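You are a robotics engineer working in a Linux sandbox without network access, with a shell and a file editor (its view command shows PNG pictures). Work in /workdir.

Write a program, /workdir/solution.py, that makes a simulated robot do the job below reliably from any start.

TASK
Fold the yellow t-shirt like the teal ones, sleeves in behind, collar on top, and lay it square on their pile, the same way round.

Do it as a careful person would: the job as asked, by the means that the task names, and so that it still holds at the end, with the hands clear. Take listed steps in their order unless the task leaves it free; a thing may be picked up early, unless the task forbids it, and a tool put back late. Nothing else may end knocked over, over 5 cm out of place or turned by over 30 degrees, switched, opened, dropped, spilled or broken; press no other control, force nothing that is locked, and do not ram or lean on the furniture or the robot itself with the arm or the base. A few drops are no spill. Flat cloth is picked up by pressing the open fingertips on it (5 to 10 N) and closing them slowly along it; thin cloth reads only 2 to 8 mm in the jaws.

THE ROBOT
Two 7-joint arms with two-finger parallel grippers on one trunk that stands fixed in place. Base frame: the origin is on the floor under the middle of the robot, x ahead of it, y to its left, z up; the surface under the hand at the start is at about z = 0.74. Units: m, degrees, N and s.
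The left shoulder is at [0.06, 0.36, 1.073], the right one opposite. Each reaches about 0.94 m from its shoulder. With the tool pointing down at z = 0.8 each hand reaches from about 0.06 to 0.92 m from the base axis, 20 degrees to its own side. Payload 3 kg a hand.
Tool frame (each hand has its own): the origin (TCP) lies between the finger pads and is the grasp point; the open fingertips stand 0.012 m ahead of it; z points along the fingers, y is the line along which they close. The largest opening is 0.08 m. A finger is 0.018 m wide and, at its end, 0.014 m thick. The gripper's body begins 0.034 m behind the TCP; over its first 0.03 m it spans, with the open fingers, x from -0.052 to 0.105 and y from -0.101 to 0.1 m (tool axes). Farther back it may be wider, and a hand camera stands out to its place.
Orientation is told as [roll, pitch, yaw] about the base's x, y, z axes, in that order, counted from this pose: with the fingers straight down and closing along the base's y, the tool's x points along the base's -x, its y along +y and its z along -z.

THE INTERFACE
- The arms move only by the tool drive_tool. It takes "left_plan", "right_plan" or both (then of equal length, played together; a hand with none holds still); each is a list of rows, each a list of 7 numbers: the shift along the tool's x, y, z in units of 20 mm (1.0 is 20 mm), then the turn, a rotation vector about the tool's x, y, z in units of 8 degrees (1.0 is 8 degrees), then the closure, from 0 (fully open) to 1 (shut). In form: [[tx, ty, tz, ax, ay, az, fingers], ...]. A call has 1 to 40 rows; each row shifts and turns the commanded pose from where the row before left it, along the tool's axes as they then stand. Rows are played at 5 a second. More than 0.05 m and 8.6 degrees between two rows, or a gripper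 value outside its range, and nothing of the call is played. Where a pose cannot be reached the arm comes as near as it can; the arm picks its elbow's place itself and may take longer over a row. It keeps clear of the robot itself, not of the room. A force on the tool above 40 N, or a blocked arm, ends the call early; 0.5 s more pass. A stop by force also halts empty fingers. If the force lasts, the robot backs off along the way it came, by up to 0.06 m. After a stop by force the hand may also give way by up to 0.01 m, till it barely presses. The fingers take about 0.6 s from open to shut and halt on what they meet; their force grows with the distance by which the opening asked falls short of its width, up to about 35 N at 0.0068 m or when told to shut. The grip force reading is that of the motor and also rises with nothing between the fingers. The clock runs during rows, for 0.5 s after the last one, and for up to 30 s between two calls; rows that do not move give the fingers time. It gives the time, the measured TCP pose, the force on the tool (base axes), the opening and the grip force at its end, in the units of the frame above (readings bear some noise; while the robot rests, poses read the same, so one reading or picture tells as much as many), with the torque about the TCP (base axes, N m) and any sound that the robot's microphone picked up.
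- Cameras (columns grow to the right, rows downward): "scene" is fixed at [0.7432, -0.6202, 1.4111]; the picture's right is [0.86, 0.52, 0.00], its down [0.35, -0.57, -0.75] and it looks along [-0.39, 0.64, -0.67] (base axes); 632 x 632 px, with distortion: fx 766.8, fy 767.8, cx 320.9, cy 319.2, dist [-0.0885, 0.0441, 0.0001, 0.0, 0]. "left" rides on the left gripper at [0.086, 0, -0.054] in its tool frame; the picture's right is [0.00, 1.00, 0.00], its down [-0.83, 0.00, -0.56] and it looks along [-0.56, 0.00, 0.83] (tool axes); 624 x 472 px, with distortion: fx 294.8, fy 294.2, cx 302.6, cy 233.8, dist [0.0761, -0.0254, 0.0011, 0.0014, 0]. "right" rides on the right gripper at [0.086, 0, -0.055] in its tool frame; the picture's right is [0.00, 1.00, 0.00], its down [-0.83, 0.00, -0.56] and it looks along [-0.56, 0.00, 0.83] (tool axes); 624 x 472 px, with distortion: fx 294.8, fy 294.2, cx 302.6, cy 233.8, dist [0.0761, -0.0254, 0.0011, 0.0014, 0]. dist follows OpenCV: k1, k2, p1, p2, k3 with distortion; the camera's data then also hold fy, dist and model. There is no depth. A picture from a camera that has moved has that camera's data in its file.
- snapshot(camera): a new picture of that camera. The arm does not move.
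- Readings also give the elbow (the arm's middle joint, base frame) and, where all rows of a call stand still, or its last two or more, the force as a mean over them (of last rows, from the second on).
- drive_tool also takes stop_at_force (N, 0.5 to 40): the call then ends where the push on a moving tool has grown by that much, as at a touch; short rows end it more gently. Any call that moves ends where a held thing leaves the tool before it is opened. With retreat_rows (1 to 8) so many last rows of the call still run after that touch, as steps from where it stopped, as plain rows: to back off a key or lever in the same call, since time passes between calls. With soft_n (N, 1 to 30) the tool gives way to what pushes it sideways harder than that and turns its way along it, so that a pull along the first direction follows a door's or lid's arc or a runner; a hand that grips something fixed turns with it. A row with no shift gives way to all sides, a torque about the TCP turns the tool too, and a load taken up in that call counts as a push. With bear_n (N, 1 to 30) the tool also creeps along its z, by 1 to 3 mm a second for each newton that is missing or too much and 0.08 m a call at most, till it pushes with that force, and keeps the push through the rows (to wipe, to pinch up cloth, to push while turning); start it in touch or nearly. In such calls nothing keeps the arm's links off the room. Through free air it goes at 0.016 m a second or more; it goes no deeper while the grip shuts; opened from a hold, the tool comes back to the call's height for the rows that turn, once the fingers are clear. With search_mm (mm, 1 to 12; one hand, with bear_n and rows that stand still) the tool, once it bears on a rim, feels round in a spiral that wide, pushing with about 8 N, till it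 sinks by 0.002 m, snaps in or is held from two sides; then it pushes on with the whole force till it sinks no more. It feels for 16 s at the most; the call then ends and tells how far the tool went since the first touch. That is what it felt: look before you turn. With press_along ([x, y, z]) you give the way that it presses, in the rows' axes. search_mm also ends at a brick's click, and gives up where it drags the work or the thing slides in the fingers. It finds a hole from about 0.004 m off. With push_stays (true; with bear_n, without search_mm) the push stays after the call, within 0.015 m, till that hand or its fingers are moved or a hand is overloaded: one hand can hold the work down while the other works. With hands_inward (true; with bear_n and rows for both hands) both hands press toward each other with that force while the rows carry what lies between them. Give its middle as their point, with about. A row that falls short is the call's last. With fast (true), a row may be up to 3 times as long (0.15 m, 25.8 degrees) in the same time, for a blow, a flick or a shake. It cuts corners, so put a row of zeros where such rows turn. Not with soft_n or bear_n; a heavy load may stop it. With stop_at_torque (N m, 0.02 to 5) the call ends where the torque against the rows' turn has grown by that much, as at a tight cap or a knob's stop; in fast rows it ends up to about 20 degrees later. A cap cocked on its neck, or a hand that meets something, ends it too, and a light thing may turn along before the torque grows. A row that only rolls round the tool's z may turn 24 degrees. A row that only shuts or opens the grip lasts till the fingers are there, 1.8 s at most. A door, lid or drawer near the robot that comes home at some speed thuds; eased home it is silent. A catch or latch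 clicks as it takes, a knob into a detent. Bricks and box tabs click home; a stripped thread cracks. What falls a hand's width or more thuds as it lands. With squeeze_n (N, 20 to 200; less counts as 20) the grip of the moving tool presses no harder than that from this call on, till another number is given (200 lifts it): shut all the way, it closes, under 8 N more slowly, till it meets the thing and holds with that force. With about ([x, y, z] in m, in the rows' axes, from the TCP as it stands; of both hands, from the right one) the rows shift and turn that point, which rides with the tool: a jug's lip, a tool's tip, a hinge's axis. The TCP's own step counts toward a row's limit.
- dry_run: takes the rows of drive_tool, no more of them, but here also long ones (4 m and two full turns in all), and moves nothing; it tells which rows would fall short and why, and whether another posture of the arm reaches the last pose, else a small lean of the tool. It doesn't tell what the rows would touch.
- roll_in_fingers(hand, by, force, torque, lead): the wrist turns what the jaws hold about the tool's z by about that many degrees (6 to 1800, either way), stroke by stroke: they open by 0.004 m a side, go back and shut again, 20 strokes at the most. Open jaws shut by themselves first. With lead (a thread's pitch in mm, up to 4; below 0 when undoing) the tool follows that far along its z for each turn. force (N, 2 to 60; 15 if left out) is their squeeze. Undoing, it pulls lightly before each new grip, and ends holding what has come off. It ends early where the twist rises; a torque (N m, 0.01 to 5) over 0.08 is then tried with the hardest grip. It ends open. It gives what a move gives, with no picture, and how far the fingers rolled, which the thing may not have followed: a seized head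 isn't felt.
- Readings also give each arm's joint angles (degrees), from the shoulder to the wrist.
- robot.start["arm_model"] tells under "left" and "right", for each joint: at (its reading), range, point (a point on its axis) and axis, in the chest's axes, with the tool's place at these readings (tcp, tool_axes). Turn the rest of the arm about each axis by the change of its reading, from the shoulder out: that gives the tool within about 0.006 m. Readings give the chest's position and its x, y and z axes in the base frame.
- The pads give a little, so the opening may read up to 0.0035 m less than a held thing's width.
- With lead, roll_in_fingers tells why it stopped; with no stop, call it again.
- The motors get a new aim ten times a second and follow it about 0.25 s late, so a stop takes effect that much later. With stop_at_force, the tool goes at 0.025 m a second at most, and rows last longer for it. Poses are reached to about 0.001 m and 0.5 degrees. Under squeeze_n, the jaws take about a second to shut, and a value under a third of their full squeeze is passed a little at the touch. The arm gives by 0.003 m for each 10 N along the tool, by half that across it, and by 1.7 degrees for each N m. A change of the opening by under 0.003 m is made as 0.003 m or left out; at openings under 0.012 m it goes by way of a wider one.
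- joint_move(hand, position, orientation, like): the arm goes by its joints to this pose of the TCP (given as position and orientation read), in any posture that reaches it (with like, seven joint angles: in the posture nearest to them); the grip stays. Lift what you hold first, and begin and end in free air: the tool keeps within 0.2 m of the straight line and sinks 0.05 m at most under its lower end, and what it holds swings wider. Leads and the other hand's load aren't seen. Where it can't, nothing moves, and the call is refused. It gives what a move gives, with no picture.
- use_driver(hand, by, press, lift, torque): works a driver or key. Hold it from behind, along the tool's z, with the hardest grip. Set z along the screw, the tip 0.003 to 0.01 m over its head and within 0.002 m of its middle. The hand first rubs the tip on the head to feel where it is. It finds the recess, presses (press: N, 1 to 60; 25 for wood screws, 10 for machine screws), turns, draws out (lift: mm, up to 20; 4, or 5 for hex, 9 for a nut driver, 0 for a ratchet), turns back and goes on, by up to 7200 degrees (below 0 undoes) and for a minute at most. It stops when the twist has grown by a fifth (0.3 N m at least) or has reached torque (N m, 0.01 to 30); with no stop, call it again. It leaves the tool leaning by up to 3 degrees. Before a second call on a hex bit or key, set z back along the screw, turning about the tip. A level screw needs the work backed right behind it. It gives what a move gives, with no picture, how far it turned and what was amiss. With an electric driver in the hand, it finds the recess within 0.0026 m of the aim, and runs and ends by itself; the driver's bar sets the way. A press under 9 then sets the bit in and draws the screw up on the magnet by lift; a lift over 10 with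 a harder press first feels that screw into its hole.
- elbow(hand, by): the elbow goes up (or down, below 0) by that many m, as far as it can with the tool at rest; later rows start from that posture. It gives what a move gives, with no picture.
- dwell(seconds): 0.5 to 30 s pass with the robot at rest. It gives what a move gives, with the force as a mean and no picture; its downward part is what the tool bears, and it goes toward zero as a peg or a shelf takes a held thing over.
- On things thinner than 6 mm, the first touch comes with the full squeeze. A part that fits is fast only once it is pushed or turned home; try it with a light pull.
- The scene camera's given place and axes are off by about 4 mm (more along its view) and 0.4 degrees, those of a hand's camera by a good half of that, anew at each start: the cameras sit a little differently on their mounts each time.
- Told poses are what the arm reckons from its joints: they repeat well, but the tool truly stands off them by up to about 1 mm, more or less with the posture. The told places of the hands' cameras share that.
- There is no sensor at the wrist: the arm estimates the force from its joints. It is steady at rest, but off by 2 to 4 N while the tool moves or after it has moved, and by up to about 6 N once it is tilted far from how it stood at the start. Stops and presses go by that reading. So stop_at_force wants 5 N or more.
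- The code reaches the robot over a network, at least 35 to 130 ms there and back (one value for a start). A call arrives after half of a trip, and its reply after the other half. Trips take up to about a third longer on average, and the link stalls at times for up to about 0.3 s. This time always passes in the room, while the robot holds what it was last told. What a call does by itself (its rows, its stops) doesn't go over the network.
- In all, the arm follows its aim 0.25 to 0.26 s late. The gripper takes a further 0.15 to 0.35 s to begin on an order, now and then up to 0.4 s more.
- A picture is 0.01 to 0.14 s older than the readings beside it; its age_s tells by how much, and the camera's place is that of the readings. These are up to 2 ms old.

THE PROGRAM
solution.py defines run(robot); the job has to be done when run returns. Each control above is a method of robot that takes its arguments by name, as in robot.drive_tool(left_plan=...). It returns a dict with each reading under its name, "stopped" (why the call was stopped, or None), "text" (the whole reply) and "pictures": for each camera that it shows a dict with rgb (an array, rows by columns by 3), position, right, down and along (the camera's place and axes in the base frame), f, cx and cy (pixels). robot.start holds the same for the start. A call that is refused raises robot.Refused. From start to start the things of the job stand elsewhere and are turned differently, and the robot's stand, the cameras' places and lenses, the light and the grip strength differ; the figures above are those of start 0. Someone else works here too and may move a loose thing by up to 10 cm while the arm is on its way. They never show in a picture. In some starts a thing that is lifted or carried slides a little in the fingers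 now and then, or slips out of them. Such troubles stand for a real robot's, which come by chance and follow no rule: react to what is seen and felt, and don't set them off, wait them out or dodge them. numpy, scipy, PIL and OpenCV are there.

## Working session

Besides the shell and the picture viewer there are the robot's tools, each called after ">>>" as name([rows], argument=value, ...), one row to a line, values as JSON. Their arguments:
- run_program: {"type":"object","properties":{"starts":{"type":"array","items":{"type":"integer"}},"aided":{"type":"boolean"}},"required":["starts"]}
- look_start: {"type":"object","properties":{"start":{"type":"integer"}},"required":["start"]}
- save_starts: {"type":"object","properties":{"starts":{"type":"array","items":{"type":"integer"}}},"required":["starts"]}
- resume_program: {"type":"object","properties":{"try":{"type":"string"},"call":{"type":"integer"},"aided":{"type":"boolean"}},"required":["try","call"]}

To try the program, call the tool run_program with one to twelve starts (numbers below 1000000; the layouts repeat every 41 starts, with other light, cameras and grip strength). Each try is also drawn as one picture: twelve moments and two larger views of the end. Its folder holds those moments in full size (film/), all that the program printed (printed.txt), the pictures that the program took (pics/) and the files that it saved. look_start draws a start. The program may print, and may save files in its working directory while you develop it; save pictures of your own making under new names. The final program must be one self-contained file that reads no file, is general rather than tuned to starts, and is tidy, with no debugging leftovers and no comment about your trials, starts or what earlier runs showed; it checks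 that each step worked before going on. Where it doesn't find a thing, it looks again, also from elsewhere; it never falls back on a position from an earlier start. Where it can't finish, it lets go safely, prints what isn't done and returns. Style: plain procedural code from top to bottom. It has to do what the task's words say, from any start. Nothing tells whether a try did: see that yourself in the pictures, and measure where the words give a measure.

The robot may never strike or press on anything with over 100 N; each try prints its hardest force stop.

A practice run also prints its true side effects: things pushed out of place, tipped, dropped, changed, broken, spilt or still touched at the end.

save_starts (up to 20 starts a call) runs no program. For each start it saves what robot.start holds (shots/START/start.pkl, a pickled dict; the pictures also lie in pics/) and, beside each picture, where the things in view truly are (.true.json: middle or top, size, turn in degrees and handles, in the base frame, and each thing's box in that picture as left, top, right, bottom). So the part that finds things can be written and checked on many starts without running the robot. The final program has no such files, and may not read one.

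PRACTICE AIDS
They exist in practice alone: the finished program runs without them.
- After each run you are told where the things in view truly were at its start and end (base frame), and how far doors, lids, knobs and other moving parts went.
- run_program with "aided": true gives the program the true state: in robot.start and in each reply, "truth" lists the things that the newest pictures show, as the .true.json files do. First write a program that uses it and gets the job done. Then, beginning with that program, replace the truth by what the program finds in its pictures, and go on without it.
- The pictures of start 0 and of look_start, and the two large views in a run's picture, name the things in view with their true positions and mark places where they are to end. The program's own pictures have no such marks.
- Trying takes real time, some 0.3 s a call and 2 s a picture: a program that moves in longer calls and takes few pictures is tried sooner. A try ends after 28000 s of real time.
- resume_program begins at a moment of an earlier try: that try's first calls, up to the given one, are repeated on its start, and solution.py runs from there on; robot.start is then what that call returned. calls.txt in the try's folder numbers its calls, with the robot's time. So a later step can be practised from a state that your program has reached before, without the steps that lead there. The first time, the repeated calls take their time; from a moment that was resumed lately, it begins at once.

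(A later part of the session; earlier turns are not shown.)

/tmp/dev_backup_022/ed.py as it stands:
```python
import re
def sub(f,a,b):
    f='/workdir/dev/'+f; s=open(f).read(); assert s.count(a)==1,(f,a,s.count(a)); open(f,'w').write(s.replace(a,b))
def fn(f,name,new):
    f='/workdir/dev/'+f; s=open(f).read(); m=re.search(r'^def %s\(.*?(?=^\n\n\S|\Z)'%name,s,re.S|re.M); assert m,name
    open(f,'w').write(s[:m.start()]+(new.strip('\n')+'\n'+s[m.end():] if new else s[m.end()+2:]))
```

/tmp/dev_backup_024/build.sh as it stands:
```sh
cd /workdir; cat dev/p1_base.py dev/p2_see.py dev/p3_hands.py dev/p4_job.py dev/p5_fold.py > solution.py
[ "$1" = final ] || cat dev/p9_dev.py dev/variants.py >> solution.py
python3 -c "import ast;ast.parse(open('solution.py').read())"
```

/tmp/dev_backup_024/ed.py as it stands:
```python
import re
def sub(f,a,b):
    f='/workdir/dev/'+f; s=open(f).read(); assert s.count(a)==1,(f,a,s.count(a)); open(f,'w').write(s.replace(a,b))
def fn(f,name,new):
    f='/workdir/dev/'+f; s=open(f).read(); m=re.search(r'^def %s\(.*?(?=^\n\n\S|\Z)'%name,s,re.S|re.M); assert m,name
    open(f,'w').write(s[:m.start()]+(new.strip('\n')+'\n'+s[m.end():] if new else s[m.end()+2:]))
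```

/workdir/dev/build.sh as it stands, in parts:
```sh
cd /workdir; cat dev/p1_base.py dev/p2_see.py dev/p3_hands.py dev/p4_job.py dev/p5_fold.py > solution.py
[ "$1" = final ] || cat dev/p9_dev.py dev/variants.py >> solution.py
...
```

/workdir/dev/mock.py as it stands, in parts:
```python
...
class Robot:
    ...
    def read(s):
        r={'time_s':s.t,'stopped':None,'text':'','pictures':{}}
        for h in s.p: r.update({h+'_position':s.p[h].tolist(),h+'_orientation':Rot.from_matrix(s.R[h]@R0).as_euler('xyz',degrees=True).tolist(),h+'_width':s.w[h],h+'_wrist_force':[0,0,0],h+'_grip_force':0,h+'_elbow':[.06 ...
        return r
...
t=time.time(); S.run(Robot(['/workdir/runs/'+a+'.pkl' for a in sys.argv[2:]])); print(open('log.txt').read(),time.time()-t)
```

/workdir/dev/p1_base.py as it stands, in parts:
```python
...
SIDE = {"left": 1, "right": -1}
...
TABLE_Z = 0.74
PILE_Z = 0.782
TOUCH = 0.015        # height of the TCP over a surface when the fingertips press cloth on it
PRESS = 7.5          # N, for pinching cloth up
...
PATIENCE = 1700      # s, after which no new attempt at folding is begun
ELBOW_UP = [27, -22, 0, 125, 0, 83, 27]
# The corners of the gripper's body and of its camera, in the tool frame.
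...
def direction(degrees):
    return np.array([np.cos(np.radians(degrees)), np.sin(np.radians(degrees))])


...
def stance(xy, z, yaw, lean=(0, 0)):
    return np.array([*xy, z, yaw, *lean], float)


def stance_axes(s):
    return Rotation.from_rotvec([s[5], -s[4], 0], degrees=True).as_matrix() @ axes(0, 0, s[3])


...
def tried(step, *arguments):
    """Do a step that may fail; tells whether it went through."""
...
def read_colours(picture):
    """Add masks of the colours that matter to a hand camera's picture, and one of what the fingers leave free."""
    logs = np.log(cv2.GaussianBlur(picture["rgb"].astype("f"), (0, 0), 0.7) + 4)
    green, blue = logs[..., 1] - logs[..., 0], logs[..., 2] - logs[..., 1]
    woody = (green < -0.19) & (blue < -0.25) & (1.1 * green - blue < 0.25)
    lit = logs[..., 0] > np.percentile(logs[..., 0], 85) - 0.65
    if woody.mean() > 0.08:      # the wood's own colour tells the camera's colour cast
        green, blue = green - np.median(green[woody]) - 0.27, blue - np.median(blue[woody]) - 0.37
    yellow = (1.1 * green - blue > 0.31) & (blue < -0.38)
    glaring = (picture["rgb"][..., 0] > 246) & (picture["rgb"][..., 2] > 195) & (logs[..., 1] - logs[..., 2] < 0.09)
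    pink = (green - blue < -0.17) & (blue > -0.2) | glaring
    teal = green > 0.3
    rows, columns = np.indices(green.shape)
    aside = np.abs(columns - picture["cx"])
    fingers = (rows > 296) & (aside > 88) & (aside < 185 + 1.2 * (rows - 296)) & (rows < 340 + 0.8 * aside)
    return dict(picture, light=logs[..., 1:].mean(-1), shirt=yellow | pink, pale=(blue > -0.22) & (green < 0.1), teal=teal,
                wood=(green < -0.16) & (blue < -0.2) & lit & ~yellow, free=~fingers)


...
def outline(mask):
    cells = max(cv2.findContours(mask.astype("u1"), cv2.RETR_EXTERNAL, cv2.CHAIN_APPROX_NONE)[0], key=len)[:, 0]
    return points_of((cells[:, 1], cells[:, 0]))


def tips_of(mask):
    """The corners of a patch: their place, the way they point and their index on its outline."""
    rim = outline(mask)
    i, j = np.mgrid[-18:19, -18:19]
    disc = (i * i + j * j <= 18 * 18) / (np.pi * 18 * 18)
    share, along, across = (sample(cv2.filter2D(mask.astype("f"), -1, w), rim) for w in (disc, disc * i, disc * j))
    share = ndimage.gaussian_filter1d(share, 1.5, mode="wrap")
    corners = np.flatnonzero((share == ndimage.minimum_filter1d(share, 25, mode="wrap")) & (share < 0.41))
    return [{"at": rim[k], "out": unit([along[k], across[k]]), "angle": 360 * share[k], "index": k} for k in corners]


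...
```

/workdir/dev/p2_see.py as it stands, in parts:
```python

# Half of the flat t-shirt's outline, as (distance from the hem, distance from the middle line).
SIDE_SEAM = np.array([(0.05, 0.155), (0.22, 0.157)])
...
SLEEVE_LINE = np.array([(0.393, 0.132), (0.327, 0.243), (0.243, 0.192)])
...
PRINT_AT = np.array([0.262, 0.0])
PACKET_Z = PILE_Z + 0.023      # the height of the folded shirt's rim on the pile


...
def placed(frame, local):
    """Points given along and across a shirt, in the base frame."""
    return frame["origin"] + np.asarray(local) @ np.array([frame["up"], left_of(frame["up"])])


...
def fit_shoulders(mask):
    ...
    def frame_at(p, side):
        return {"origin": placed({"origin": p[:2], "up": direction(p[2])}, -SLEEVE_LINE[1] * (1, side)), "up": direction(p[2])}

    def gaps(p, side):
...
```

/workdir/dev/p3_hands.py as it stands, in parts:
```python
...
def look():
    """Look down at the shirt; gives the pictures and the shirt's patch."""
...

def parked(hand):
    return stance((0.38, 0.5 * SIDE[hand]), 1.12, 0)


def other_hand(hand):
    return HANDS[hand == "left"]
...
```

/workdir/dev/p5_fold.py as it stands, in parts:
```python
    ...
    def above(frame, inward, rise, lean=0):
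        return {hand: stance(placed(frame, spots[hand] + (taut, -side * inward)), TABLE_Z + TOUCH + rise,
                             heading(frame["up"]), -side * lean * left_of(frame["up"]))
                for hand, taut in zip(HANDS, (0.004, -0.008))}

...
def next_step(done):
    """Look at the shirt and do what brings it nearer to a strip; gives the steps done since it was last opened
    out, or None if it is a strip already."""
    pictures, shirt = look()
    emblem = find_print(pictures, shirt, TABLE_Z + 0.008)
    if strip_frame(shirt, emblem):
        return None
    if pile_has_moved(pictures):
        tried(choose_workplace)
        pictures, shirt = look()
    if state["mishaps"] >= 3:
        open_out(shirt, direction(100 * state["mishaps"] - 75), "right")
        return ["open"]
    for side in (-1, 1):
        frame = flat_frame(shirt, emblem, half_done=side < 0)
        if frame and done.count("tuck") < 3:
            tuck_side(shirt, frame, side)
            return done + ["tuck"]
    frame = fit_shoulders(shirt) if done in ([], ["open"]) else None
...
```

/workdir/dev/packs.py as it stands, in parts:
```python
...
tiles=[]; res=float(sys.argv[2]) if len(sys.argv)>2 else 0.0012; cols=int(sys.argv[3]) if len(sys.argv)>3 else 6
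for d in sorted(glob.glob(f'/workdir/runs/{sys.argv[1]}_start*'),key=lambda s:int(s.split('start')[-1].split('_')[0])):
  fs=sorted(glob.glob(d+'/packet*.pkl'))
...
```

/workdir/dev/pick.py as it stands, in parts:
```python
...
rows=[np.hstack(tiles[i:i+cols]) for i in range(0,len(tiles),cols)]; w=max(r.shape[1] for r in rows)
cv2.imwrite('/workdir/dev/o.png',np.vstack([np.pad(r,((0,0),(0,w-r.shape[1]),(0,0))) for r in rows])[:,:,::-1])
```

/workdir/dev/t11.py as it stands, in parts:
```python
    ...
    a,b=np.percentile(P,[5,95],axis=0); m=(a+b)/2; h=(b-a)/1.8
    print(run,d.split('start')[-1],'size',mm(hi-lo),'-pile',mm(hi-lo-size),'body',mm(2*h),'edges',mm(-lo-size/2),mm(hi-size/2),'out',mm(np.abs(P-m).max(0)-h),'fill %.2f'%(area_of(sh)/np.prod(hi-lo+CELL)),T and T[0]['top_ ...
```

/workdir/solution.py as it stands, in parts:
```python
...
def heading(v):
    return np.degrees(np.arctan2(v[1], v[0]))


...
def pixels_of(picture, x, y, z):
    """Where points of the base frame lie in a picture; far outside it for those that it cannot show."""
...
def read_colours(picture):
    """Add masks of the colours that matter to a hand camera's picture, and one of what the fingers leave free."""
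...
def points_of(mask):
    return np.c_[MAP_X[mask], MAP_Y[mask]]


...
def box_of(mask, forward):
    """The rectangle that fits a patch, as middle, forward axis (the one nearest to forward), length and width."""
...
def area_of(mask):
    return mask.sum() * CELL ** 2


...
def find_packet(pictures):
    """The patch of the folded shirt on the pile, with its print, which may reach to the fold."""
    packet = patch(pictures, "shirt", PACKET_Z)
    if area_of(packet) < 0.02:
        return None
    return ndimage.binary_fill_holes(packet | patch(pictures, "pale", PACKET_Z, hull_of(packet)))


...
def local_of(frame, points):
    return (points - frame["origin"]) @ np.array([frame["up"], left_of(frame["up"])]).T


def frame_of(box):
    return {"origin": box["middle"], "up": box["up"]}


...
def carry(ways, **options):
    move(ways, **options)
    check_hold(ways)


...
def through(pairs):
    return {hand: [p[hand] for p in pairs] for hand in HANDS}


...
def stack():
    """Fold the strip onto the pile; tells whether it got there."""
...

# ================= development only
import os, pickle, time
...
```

```bash
cd /workdir; cat > /tmp/e.py <<'EOF'
exec(open('/workdir/dev/ed.py').read())
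sub('p5_fold.py','''        tried(choose_workplace)
        pictures, shirt = look()
''','''        tried(choose_workplace)
''')
sub('p2_see.py','''# Half of the flat t-shirt's outline''','''# ---------------------------------------------------------------- finding the things

# Half of the flat t-shirt's outline''')
sub('p2_see.py','''PACKET_Z = PILE_Z + 0.023      # the height of the folded shirt's rim on the pile
''','')
sub('p1_base.py','''PILE_Z = 0.782
''','''PILE_Z = TABLE_Z + 0.042
PACKET_Z = PILE_Z + 0.023    # the rim of the folded shirt on the pile
''')
sub('p1_base.py','''ELBOW_UP = [27, -22, 0, 125, 0, 83, 27]''','''ELBOW_UP = [27, -22, 0, 125, 0, 83, 27]      # joint angles''')
sub('p1_base.py','''    """The corners of a patch: their place, the way they point and their index on its outline."""''','''    """The corners of a patch: their place and the way they point."""''')
sub('p1_base.py',''', "angle": 360 * share[k], "index": k}''','''}''')
sub('p3_hands.py','''def parked(hand):
    return stance((0.38, 0.5 * SIDE[hand]), 1.12, 0)


''','')
sub('p1_base.py','''def stance_axes(s):''','''def parked(hand):
    return stance((0.38, 0.5 * SIDE[hand]), 1.12, 0)


def stance_axes(s):''')
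sub('p1_base.py','''    return dict(picture, light=logs[..., 1:].mean(-1), shirt=yellow | pink, pale=(blue > -0.22) & (green < 0.1), teal=teal,
                wood=''','''    return dict(picture, light=logs[..., 1:].mean(-1), shirt=yellow | pink, pale=(blue > -0.22) & (green < 0.1),
                teal=teal, wood=''')
sub('p2_see.py','''        return {"origin": placed({"origin": p[:2], "up": direction(p[2])}, -SLEEVE_LINE[1] * (1, side)), "up": direction(p[2])}
''','''        sleeve_tip = {"origin": p[:2], "up": direction(p[2])}
        return dict(sleeve_tip, origin=placed(sleeve_tip, -SLEEVE_LINE[1] * (1, side)))
''')
EOF
python3 /tmp/e.py; sh dev/build.sh;  python3 dev/mock.py 12 006_start11/{survey,l0} 016_start28/l01 024_start30/{l03,l06} 022_start17/{l02,l03,l04,l05} | grep -E "==|trouble|packet|END|LIMIT|done|Error" | cut -c1-150 | head -12; sh dev/build.sh final; awk 'length>120 {print FILENAME": "FNR}' solution.py; python3 -m pyflakes solution.py 2>&1 | head; python3 - <<'EOF'
import ast,re,builtins
s=open('/workdir/solution.py').read(); t=ast.parse(s)
for n in t.body:
    name=n.name if isinstance(n,ast.FunctionDef) else n.targets[0].id if isinstance(n,ast.Assign) and isinstance(n.targets[0],ast.Name) else None
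    if name and len(re.findall(r'\b%s\b'%name,s))<2: print('unused',name)
import symtable
top={x.get_name() for x in symtable.symtable(s,'s','exec').get_symbols() if x.is_assigned() or x.is_imported()}
def walk(tb):
    for x in tb.get_symbols():
        if x.is_global() and x.get_name() not in top and not hasattr(builtins,x.get_name()): print('undefined',tb.get_name(),x.get_name())
    for c in tb.get_children(): walk(c)
walk(symtable.symtable(s,'s','exec')); print(len(s.split('\n')))
EOF
sed -n '/^def tuck_side/,/^def make_strip/p' solution.py
```

```text
LIMIT
4.9 == open_out
41.3 == open_out
76.0 == lay_by_shoulders
94.4 == tuck_side
114.6 == tuck_side
131.4 == push_pile
141.4 == push_pile
151.4 == push_pile
161.4 == push_pile
171.4 trouble the shirt did not come to lie neatly on the pile
171.4 == clear_pile
solution.py: 814
python3.13: No module named pyflakes
1081
def tuck_side(shirt, frame, side):
    """Lift the shirt along a crease, so that side and sleeve hang from it, and lay it down on top of them.
    With the first side it is lifted clear and laid aslant, where the arms have room beside each other."""
    def above(frame, inward, rise, lean=0):
        return {hand: stance(placed(frame, spots[hand] + (taut, -side * inward)), TABLE_Z + TOUCH + rise,
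                             heading(frame["up"]), -side * lean * left_of(frame["up"]))
                for hand, taut in zip(HANDS, (0.004, -0.008))}

    # The fold bulges out beyond the line between the fingers, most at the hem.
    hem, inset = hem_at(frame, shirt, side * strip_half()), 0.006 * state["mishaps"]
    spots = {"left": np.array([0.385 - inset, side * (strip_half() - 0.003)]),
             "right": np.array([hem + 0.028 + inset, side * (strip_half() - 0.011)])}
    spots["right"][0] += max(0.0, room["near"] + 0.018 - placed(frame, spots["right"])[0])
    pinch({hand: touching(hand, placed(frame, spots[hand]), heading(frame["up"])) for hand in HANDS}, 0.045)
    check_hold(HANDS, TWO_LAYERS)
    way = [above(frame, 0.03, 0.04), above(frame, 0.12, 0.15)]
    if side > 0:
        frame = room["strip"]
        way += [above(frame, 0.25, 0.34)] * 5 + [above(frame, 0.25, 0.26), above(frame, 0.15, 0.15)]
    else:
        way += [above(frame, 0.15, 0.15)] * 3
    carry(through(way + [above(frame, 0.09, 0.12), above(frame, 0.015, 0.045, 8), above(frame, 0, 0.012, 12)]), step=0.03)
    let_go(HANDS)


def edge_fault(frame, shirt, side):
    """How far a folded edge strays from where it should run."""
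    return max(abs(edge_at(frame, shirt, along, side) - strip_half()) for along in np.linspace(0.04, 0.37, 8))


def flat_frame(shirt, emblem, half_done):
    """The shirt's frame, if it lies flat and face up, with its left side folded under or else with neither."""
    if emblem is None:
        return None
    frame = fit_flat(shirt, strip_half() if half_done else None)
    faults = [frame["gaps"].mean() / 0.0058, frame["gaps"].max() / 0.022,
              np.abs(local_of(frame, emblem) - PRINT_AT).max() / 0.02,
              max(abs(hem_at(frame, shirt, across)) for across in (-0.06, 0, 0.06)) / 0.025,
              max(abs(edge_at(frame, shirt, along, -1) - across) for along, across in SIDE_SEAM) / 0.025,
              edge_fault(frame, shirt, 1) / 0.016 if half_done else 0]
    return frame if max(faults) < 1 else None


def strip_frame(shirt, emblem, leeway=1.0):
    """The shirt's frame, if it lies face up with both sides folded under."""
    if emblem is None:
        return None
    strip = box_of(shirt, room["strip"]["up"])
    frame = {"origin": strip["middle"] + strip["up"] * (strip["length"] / 2 - SHIRT_LENGTH), "up": strip["up"]}
    faults = [abs(strip["length"] - SHIRT_LENGTH) / 0.03, np.abs(local_of(frame, emblem) - PRINT_AT).max() / 0.023,
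              edge_fault(frame, shirt, 1) / 0.017, edge_fault(frame, shirt, -1) / 0.017]
    return frame if max(faults) < leeway else None


def next_step(done):
    """Look at the shirt and do what brings it nearer to a strip; gives the steps done since it was last opened
    out, or None if it is a strip already."""
    pictures, shirt = look()
    emblem = find_print(pictures, shirt, TABLE_Z + 0.008)
    if strip_frame(shirt, emblem):
        return None
    if pile_has_moved(pictures):
        tried(choose_workplace)
    if state["mishaps"] >= 3:
        open_out(shirt, direction(100 * state["mishaps"] - 75), "right")
        return ["open"]
    for side in (-1, 1):
        frame = flat_frame(shirt, emblem, half_done=side < 0)
        if frame and done.count("tuck") < 3:
            tuck_side(shirt, frame, side)
            return done + ["tuck"]
    frame = fit_shoulders(shirt) if done in ([], ["open"]) else None
    if frame and shows_front(pictures, frame):
        lay_by_shoulders(shirt, frame)
        return done + ["shoulders"]
    # The shirt comes to lie face up if a corner of the wearer's left side is in the right hand, or the reverse.
    if frame and done == ["open"]:
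        hand = HANDS[int(frame["up"][1] < 0)]
        open_out(shirt, direction(heading(frame["up"]) - 55 * SIDE[hand]), hand)
    elif done == ["open"]:
        pale = patch(pictures, "pale", TABLE_Z, hull_of(shirt))
        if area_of(pale) > 0.002:
            open_out(shirt, direction(22), HANDS[int(points_of(pale)[:, 1].mean() > room["middle"] - 0.05)])
        else:
            open_out(shirt, direction(-15), "right")
    elif done:
        open_out(shirt, direction(135 if emblem is None else -115), "right")
    else:
        open_out(shirt, direction(90), "right")
    return ["open"]


def make_strip():
```

```bash
cd /workdir; cat > /tmp/e.py <<'EOF'
exec(open('/workdir/dev/ed.py').read())
sub('p5_fold.py','''    carry(through(way + [above(frame, 0.09, 0.12), above(frame, 0.015, 0.045, 8), above(frame, 0, 0.012, 12)]), step=0.03)
''','''    way += [above(frame, 0.09, 0.12), above(frame, 0.015, 0.045, 8), above(frame, 0, 0.012, 12)]
    carry(through(way), step=0.03)
''')
EOF
python3 /tmp/e.py; sh dev/build.sh final; md5sum solution.py
```

```text
bc52b62adf2914bc79b994a96ad72858  solution.py
```

>>> run_program(starts=[40,62,63,64,65,66,70,73,74,75,76,77])

```text
start 40: the program ran to its end; ended at 390 s after 228 calls; force stops 0; side effects: none; picture: runs/027_start40/film.png
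truly, at the start (base frame, m): yellow t-shirt middle [0.611, -0.071, 0.766], its own corners (two of the hem, then the upper outer ends) [[0.625, -0.084, 0.741], [0.614, -0.018, 0.741], [0.607, 0.024, 0.745], [0.645, -0.164, 0.741]], the middle of its top edge [0.653, 0.036, 0.741], 24% lying open; folded t-shirt middle [0.677, -0.56, 0.771], turned -107.0 degrees; folded t-shirt middle [0.687, -0.559, 0.75], turned -109.0 degrees
truly, at the end (base frame, m): yellow t-shirt middle [0.674, -0.567, 0.795], its own corners (two of the hem, then the upper outer ends) [[0.766, -0.521, 0.786], [0.731, -0.665, 0.785], [0.731, -0.55, 0.798], [0.736, -0.54, 0.805]], the middle of its top edge [0.787, -0.602, 0.77], 29% lying open
The t-shirt lies folded on the pile.

start 62: the program ran to its end; ended at 289 s after 172 calls; force stops 0; side effects: none; picture: runs/027_start62/film.png
truly, at the start (base frame, m): yellow t-shirt middle [0.69, -0.086, 0.766], its own corners (two of the hem, then the upper outer ends) [[0.709, -0.086, 0.741], [0.655, -0.045, 0.741], [0.622, -0.02, 0.745], [0.779, -0.129, 0.741]], the middle of its top edge [0.646, 0.02, 0.741], 24% lying open; folded t-shirt middle [0.647, -0.482, 0.771], turned -76.0 degrees; folded t-shirt middle [0.657, -0.47, 0.75], turned -78.0 degrees
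truly, at the end (base frame, m): yellow t-shirt middle [0.636, -0.489, 0.794], its own corners (two of the hem, then the upper outer ends) [[0.687, -0.462, 0.784], [0.719, -0.533, 0.79], [0.701, -0.449, 0.79], [0.684, -0.503, 0.796]], the middle of its top edge [0.757, -0.459, 0.782], 31% lying open; folded t-shirt middle [0.642, -0.482, 0.771], turned -80.0 degrees
The t-shirt lies folded on the pile.

start 63: the program ran to its end; ended at 465 s after 264 calls; force stops 0; side effects: none; picture: runs/027_start63/film.png
truly, at the start (base frame, m): yellow t-shirt middle [0.651, -0.116, 0.766], its own corners (two of the hem, then the upper outer ends) [[0.667, -0.127, 0.741], [0.648, -0.063, 0.741], [0.635, -0.023, 0.745], [0.697, -0.204, 0.741]], the middle of its top edge [0.679, -0.005, 0.741], 24% lying open; folded t-shirt middle [0.679, -0.453, 0.771], turned -112.0 degrees; folded t-shirt middle [0.688, -0.449, 0.75], turned -114.0 degrees
truly, at the end (base frame, m): yellow t-shirt middle [0.672, -0.442, 0.796], its own corners (two of the hem, then the upper outer ends) [[0.762, -0.378, 0.786], [0.742, -0.506, 0.783], [0.71, -0.437, 0.796], [0.692, -0.437, 0.801]], the middle of its top edge [0.782, -0.474, 0.783], 29% lying open
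The t-shirt lies folded on the pile.

start 64: the program ran to its end; ended at 357 s after 210 calls; force stops 0; side effects: none; picture: runs/027_start64/film.png
truly, at the start (base frame, m): yellow t-shirt middle [0.595, -0.195, 0.766], its own corners (two of the hem, then the upper outer ends) [[0.614, -0.195, 0.741], [0.561, -0.154, 0.741], [0.527, -0.128, 0.745], [0.683, -0.239, 0.741]], the middle of its top edge [0.552, -0.088, 0.741], 24% lying open; folded t-shirt middle [0.527, -0.553, 0.771], turned -69.0 degrees; folded t-shirt middle [0.535, -0.544, 0.75], turned -71.0 degrees
truly, at the end (base frame, m): yellow t-shirt middle [0.497, -0.565, 0.797], its own corners (two of the hem, then the upper outer ends) [[0.503, -0.524, 0.783], [0.558, -0.604, 0.788], [0.543, -0.542, 0.783], [0.531, -0.513, 0.786]], the middle of its top edge [0.636, -0.518, 0.781], 31% lying open; folded t-shirt middle [0.518, -0.549, 0.771], turned -65.0 degrees; folded t-shirt middle [0.523, -0.554, 0.75], turned -67.0 degrees
A step failed at 284 s: the left hand has not got the cloth
The t-shirt lies folded on the pile.

start 65: the program ran to its end; ended at 711 s after 418 calls; force stops 0; side effects: none; picture: runs/027_start65/film.png
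truly, at the start (base frame, m): yellow t-shirt middle [0.536, -0.09, 0.766], its own corners (two of the hem, then the upper outer ends) [[0.554, -0.095, 0.741], [0.514, -0.041, 0.741], [0.489, -0.008, 0.745], [0.609, -0.157, 0.741]], the middle of its top edge [0.524, 0.024, 0.741], 24% lying open; folded t-shirt middle [0.489, -0.391, 0.771], turned -105.0 degrees; folded t-shirt middle [0.498, -0.39, 0.75], turned -108.0 degrees
truly, at the end (base frame, m): yellow t-shirt middle [0.487, -0.391, 0.796], its own corners (two of the hem, then the upper outer ends) [[0.566, -0.356, 0.787], [0.547, -0.446, 0.786], [0.551, -0.388, 0.805], [0.563, -0.38, 0.802]], the middle of its top edge [0.598, -0.422, 0.781], 29% lying open; folded t-shirt middle [0.488, -0.387, 0.771], turned -103.0 degrees; folded t-shirt middle [0.497, -0.395, 0.75], turned -105.0 degrees
A step failed at 134 s: stopped in row 39 (right hand): the held thing left the tool; the commanded pose is now the measured one
The t-shirt lies folded on the pile.

start 66: the program ran to its end; ended at 372 s after 212 calls; force stops 0; side effects: none; picture: runs/027_start66/film.png
truly, at the start (base frame, m): yellow t-shirt middle [0.652, -0.218, 0.766], its own corners (two of the hem, then the upper outer ends) [[0.669, -0.227, 0.741], [0.643, -0.165, 0.741], [0.626, -0.127, 0.745], [0.708, -0.3, 0.741]], the middle of its top edge [0.667, -0.104, 0.741], 24% lying open; folded t-shirt middle [0.663, -0.576, 0.771], turned -107.0 degrees; folded t-shirt middle [0.672, -0.574, 0.75], turned -110.0 degrees
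truly, at the end (base frame, m): yellow t-shirt middle [0.666, -0.586, 0.794], its own corners (two of the hem, then the upper outer ends) [[0.738, -0.558, 0.786], [0.717, -0.652, 0.786], [0.728, -0.581, 0.787], [0.73, -0.549, 0.807]], the middle of its top edge [0.772, -0.624, 0.764], 29% lying open
The t-shirt lies folded on the pile.

start 70: the program ran to its end; ended at 359 s after 207 calls; force stops 0; side effects: none; picture: runs/027_start70/film.png
truly, at the start (base frame, m): yellow t-shirt middle [0.557, -0.047, 0.766], its own corners (two of the hem, then the upper outer ends) [[0.574, -0.055, 0.741], [0.547, 0.006, 0.741], [0.529, 0.044, 0.745], [0.615, -0.127, 0.741]], the middle of its top edge [0.57, 0.068, 0.741], 24% lying open; folded t-shirt middle [0.692, -0.364, 0.771], turned -110.0 degrees; folded t-shirt middle [0.701, -0.362, 0.75], turned -112.0 degrees
truly, at the end (base frame, m): yellow t-shirt middle [0.682, -0.371, 0.795], its own corners (two of the hem, then the upper outer ends) [[0.779, -0.337, 0.787], [0.73, -0.433, 0.789], [0.76, -0.351, 0.794], [0.706, -0.393, 0.801]], the middle of its top edge [0.795, -0.413, 0.775], 30% lying open
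The t-shirt lies folded on the pile.

start 73: the program ran to its end; ended at 365 s after 220 calls; force stops 0; side effects: none; picture: runs/027_start73/film.png
truly, at the start (base frame, m): yellow t-shirt middle [0.672, -0.1, 0.766], its own corners (two of the hem, then the upper outer ends) [[0.69, -0.105, 0.741], [0.65, -0.051, 0.741], [0.625, -0.018, 0.745], [0.745, -0.167, 0.741]], the middle of its top edge [0.66, 0.014, 0.741], 24% lying open; folded t-shirt middle [0.598, -0.507, 0.771], turned -68.0 degrees; folded t-shirt middle [0.606, -0.499, 0.75], turned -71.0 degrees
truly, at the end (base frame, m): yellow t-shirt middle [0.593, -0.509, 0.795], its own corners (two of the hem, then the upper outer ends) [[0.666, -0.458, 0.789], [0.679, -0.534, 0.791], [0.635, -0.456, 0.802], [0.619, -0.471, 0.805]], the middle of its top edge [0.699, -0.456, 0.78], 29% lying open; folded t-shirt middle [0.593, -0.508, 0.771], turned -72.0 degrees; folded t-shirt middle [0.604, -0.506, 0.75], turned -72.0 degrees
The t-shirt lies folded on the pile.

start 74: the program ran to its end; ended at 881 s after 503 calls; force stops 0; side effects: none; picture: runs/027_start74/film.png
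truly, at the start (base frame, m): yellow t-shirt middle [0.543, -0.211, 0.766], its own corners (two of the hem, then the upper outer ends) [[0.56, -0.217, 0.741], [0.525, -0.16, 0.741], [0.503, -0.124, 0.745], [0.61, -0.283, 0.741]], the middle of its top edge [0.54, -0.096, 0.741], 24% lying open; folded t-shirt middle [0.585, -0.58, 0.771], turned -88.0 degrees; folded t-shirt middle [0.595, -0.575, 0.75], turned -91.0 degrees
truly, at the end (base frame, m): yellow t-shirt middle [0.593, -0.572, 0.795], its own corners (two of the hem, then the upper outer ends) [[0.66, -0.522, 0.787], [0.67, -0.609, 0.787], [0.652, -0.558, 0.788], [0.638, -0.543, 0.801]], the middle of its top edge [0.712, -0.585, 0.775], 29% lying open; folded t-shirt middle [0.594, -0.569, 0.771], turned -91.0 degrees; folded t-shirt middle [0.603, -0.572, 0.75], turned -91.0 degrees
A step failed at 132 s: stopped in row 8 (right hand): the held thing left the tool; the commanded pose is now the measured one
A step failed at 528 s: the shirt did not come to lie neatly on the pile
The t-shirt lies folded on the pile.

start 75: the program ran to its end; ended at 548 s after 315 calls; force stops 0; side effects: none; picture: runs/027_start75/film.png
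truly, at the start (base frame, m): yellow t-shirt middle [0.734, -0.123, 0.766], its own corners (two of the hem, then the upper outer ends) [[0.753, -0.127, 0.741], [0.711, -0.075, 0.741], [0.685, -0.042, 0.745], [0.81, -0.187, 0.741]], the middle of its top edge [0.718, -0.009, 0.741], 24% lying open; folded t-shirt middle [0.673, -0.46, 0.771], turned -71.0 degrees; folded t-shirt middle [0.682, -0.45, 0.75], turned -74.0 degrees
truly, at the end (base frame, m): yellow t-shirt middle [0.674, -0.461, 0.795], its own corners (two of the hem, then the upper outer ends) [[0.728, -0.372, 0.791], [0.773, -0.487, 0.788], [0.706, -0.404, 0.801], [0.714, -0.397, 0.804]], the middle of its top edge [0.794, -0.445, 0.78], 29% lying open
The t-shirt lies folded on the pile.

start 76: the program ran to its end; ended at 258 s after 149 calls; force stops 0; side effects: none; picture: runs/027_start76/film.png
truly, at the start (base frame, m): yellow t-shirt middle [0.648, -0.077, 0.766], its own corners (two of the hem, then the upper outer ends) [[0.667, -0.08, 0.741], [0.622, -0.031, 0.741], [0.593, 0.0, 0.745], [0.728, -0.135, 0.741]], the middle of its top edge [0.624, 0.035, 0.741], 24% lying open; folded t-shirt middle [0.52, -0.417, 0.771], turned -85.0 degrees; folded t-shirt middle [0.532, -0.409, 0.75], turned -87.0 degrees
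truly, at the end (base frame, m): yellow t-shirt middle [0.518, -0.417, 0.795], its own corners (two of the hem, then the upper outer ends) [[0.575, -0.345, 0.802], [0.603, -0.462, 0.784], [0.572, -0.392, 0.787], [0.559, -0.402, 0.792]], the middle of its top edge [0.629, -0.397, 0.782], 29% lying open; folded t-shirt middle [0.517, -0.415, 0.771], turned -84.0 degrees; folded t-shirt middle [0.53, -0.414, 0.75], turned -86.0 degrees
The t-shirt lies folded on the pile.

start 77: the program ran to its end; ended at 292 s after 176 calls; force stops 0; side effects: none; picture: runs/027_start77/film.png
truly, at the start (base frame, m): yellow t-shirt middle [0.612, -0.09, 0.766], its own corners (two of the hem, then the upper outer ends) [[0.627, -0.102, 0.741], [0.61, -0.037, 0.741], [0.599, 0.004, 0.745], [0.654, -0.179, 0.741]], the middle of its top edge [0.644, 0.02, 0.741], 24% lying open; folded t-shirt middle [0.513, -0.502, 0.771], turned -91.0 degrees; folded t-shirt middle [0.523, -0.5, 0.75], turned -93.0 degrees
truly, at the end (base frame, m): yellow t-shirt middle [0.509, -0.504, 0.798], its own corners (two of the hem, then the upper outer ends) [[0.583, -0.456, 0.787], [0.589, -0.541, 0.793], [0.558, -0.485, 0.789], [0.523, -0.467, 0.821]], the middle of its top edge [0.62, -0.507, 0.783], 27% lying open; folded t-shirt middle [0.516, -0.501, 0.771], turned -89.0 degrees; folded t-shirt middle [0.526, -0.505, 0.75], turned -90.0 degrees
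The t-shirt lies folded on the pile.
```

```bash
cd /workdir; cp solution.py /tmp/solution_027.py; cp -r dev /tmp/dev_backup_027; cat > dev/fin.py <<'EOF'
# usage: fin.py RUN : measures the last pile view of each try against the true pile
import glob,sys,json,re,os
exec(open('/workdir/solution.py').read().split('# ================= dev')[0])
mm=lambda v:np.round(1000*np.array(v)).astype(int)
def load(f):
    p=json.load(open(f[:-4]+'.json')); p['rgb']=cv2.imread(f)[:,:,::-1].copy(); return read_colours(p)
if __name__=='__main__':
  tiles=[]
  for d in sorted(glob.glob(f'/workdir/runs/{sys.argv[1]}_start*'),key=lambda s:int(s.split('start')[-1])):
    fs=[f for f in sorted(glob.glob(d+'/pics/*_right.png')) if json.load(open(f[:-4]+'.json'))['along'][2]<-.8]
    p=load(fs[-1]); pk=find_packet([p]); box=box_of(pk,direction(0)); fr=frame_of(box)
    P=local_of(fr,points_of(pk)); a,b=np.percentile(P,[5,95],axis=0)
    print(d.split('start')[-1],'middle',box['middle'].round(3),'turn',round(heading(box['up'])-90),'size',mm(np.ptp(P,axis=0)),'out',mm(np.abs(P-(a+b)/2).max(0)-(b-a)/1.8),'fill %.2f'%(area_of(pk)/np.ptp(P,axis=0).prod()))
    A,B=np.meshgrid(np.arange(0.15,-0.15,-.001),np.arange(0.14,-0.14,-.001),indexing='ij'); Q=placed(fr,np.stack([A,B],-1))
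    im=cv2.remap(p['rgb'],*pixels_of(p,Q[...,0],Q[...,1],PACKET_Z),cv2.INTER_CUBIC); cv2.putText(im,d.split('start')[-1],(3,14),0,.5,(255,255,255)); tiles.append(im)
  while len(tiles)%4: tiles.append(tiles[0]*0)
  cv2.imwrite('/workdir/dev/o.png',np.vstack([np.hstack(tiles[i:i+4]) for i in range(0,len(tiles),4)])[:,:,::-1])
  ends=[]
  for d in sorted(glob.glob(f'/workdir/runs/{sys.argv[1]}_start*'),key=lambda s:int(s.split('start')[-1])):
    im=cv2.imread(d+'/film.png')[600:,640:]; m=(im[...,0]>230)&(im[...,2]>230)&(im[...,1]<90); r,c=[int(v.mean()) for v in np.nonzero(m)] if m.any() else (200,320)
    im=cv2.resize(cv2.getRectSubPix(im,(180,150),(c,r-10)),None,fx=1.6,fy=1.6,interpolation=cv2.INTER_CUBIC); cv2.putText(im,d.split('start')[-1],(3,14),0,.5,(255,255,255)); ends.append(im)
  while len(ends)%4: ends.append(ends[0]*0)
  cv2.imwrite('/workdir/dev/o2.png',np.vstack([np.hstack(ends[i:i+4]) for i in range(0,len(ends),4)]))
EOF
python3 dev/fin.py 027; ls runs/027_start64/film
```

```text
40 middle [ 0.678 -0.572] turn -102 size [224 197] out [11  8] fill 0.87
62 middle [ 0.647 -0.49 ] turn -79 size [231 199] out [11  7] fill 0.90
63 middle [ 0.678 -0.443] turn -106 size [224 192] out [11  7] fill 0.89
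64 middle [ 0.516 -0.549] turn -64 size [231 190] out [8 5] fill 0.91
65 middle [ 0.492 -0.391] turn -105 size [227 198] out [10 11] fill 0.86
66 middle [ 0.664 -0.591] turn -102 size [221 192] out [10  9] fill 0.87
70 middle [ 0.686 -0.375] turn -105 size [226 193] out [11  7] fill 0.88
73 middle [ 0.603 -0.511] turn -67 size [227 184] out [10  6] fill 0.89
74 middle [ 0.6   -0.572] turn -93 size [229 194] out [ 9 10] fill 0.89
75 middle [ 0.683 -0.465] turn -75 size [218 193] out [9 9] fill 0.88
76 middle [ 0.528 -0.419] turn -84 size [223 201] out [8 8] fill 0.89
77 middle [ 0.517 -0.512] turn -89 size [216 188] out [5 8] fill 0.91
00_0s.png
01_22s.png
02_47s.png
03_66s.png
04_89s.png
05_113s.png
06_151s.png
07_178s.png
08_212s.png
09_253s.png
10_307s.png
11_357s.png
```

View /workdir/dev/o.png

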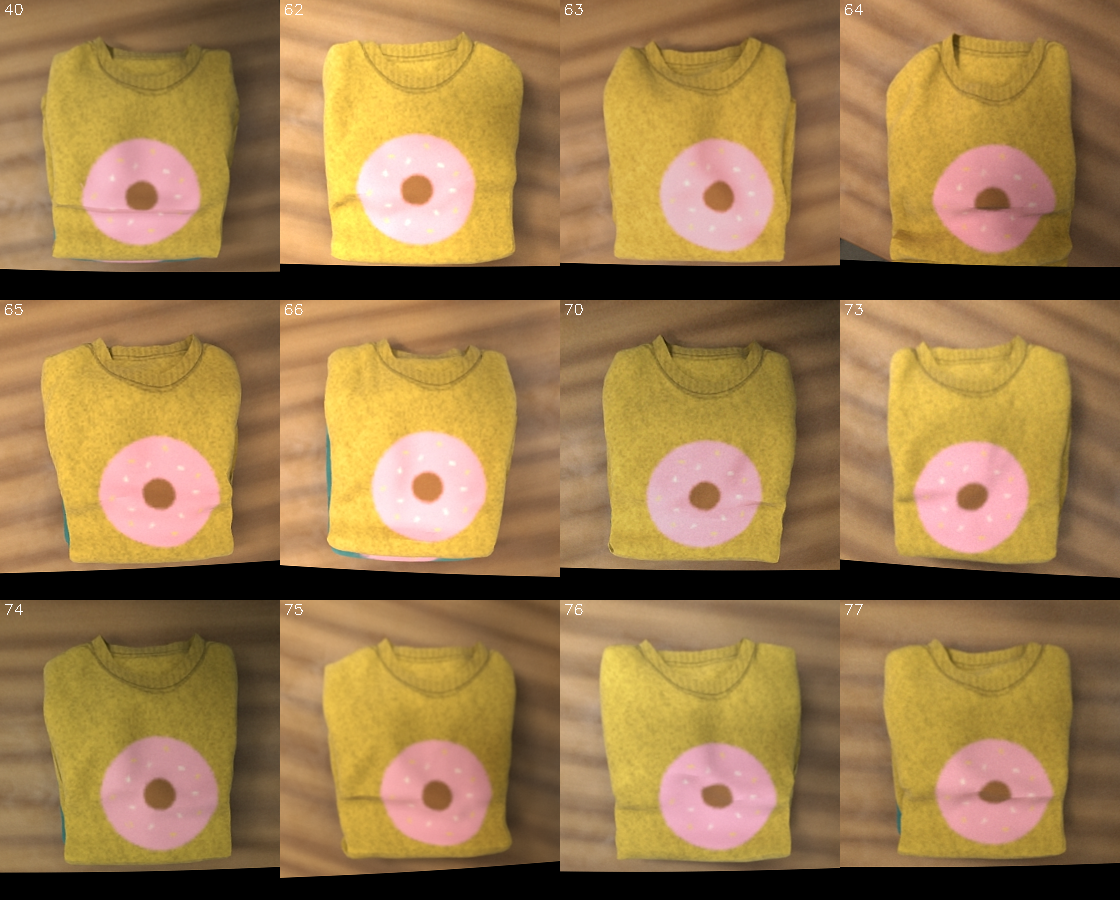

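View /workdir/dev/o2.png

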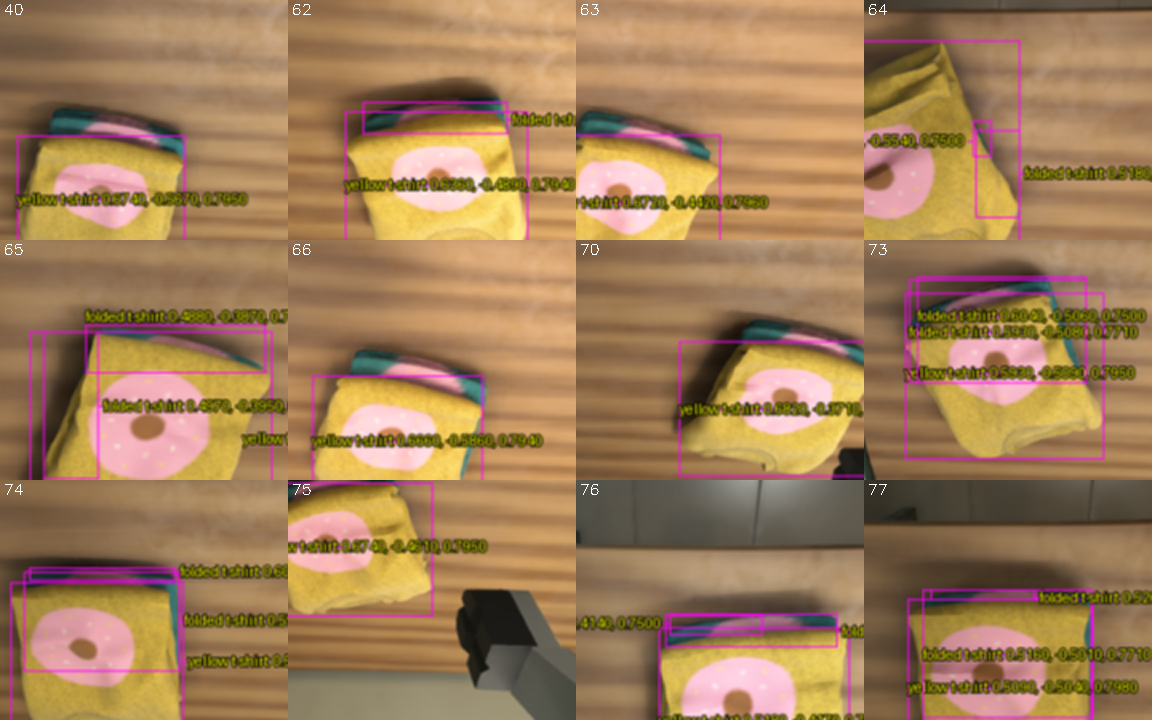

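```bash
cd /workdir; ls runs/027_start64/pics/*.png | tail -12 | xargs -n1 basename | tr '\n' ' '; awk '$2>262 && $2<335 && $4!="dry_run"' runs/027_start64/calls.txt | tr '\n' ';'; echo; awk '$2>185 && $2<250 && $4!="dry_run"' runs/027_start77/calls.txt | tr '\n' ';'; python3 - <<'EOF'
import glob,cv2,numpy as np
fs=sorted(glob.glob('/workdir/runs/027_start64/pics/*.png'))
L=[f for f in fs if 'left' in f][-2:]; R=[f for f in fs if 'right' in f][-3:-2]
ims=[cv2.imread(f)[:400,:620] for f in L+R]+[cv2.imread('/workdir/runs/027_start64/film.png')[600:,650:1270]]
cv2.imwrite('/workdir/dev/o.png',np.vstack([np.hstack(ims[:2]),np.hstack(ims[2:])]))
EOF
```

```text
158_right.png 161_right.png 173_right.png 186_right.png 189_left.png 190_right.png 199_left.png 200_right.png 213_right.png 225_right.png 237_right.png 240_right.png 153 265.1 s drive_tool;155 266.6 s drive_tool;157 268.6 s drive_tool;158 268.7 s snapshot;160 270.8 s drive_tool;161 270.8 s snapshot;162 270.9 s snapshot;164 274.5 s drive_tool;165 284.3 s drive_tool;166 285.1 s drive_tool;167 291.0 s drive_tool;169 293.9 s drive_tool;170 294.0 s snapshot;171 294.1 s snapshot;173 297.6 s drive_tool;174 307.2 s drive_tool;176 312.9 s drive_tool;178 316.5 s drive_tool;179 318.6 s drive_tool;181 321.5 s drive_tool;182 322.6 s joint_move;183 322.7 s snapshot;185 325.4 s drive_tool;187 328.9 s drive_tool;
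114 187.2 s drive_tool;116 195.3 s drive_tool;117 197.3 s drive_tool;119 199.4 s drive_tool;120 199.5 s snapshot;121 199.6 s snapshot;123 202.7 s drive_tool;124 213.4 s drive_tool;126 218.0 s drive_tool;127 219.7 s drive_tool;129 221.7 s drive_tool;130 221.7 s snapshot;131 221.8 s snapshot;133 224.2 s drive_tool;134 224.4 s snapshot;136 227.0 s drive_tool;138 230.4 s drive_tool;140 237.0 s drive_tool;142 238.4 s drive_tool;144 240.4 s drive_tool;145 240.4 s snapshot;147 242.5 s drive_tool;148 242.6 s snapshot;149 242.7 s snapshot;151 246.6 s drive_tool;
```

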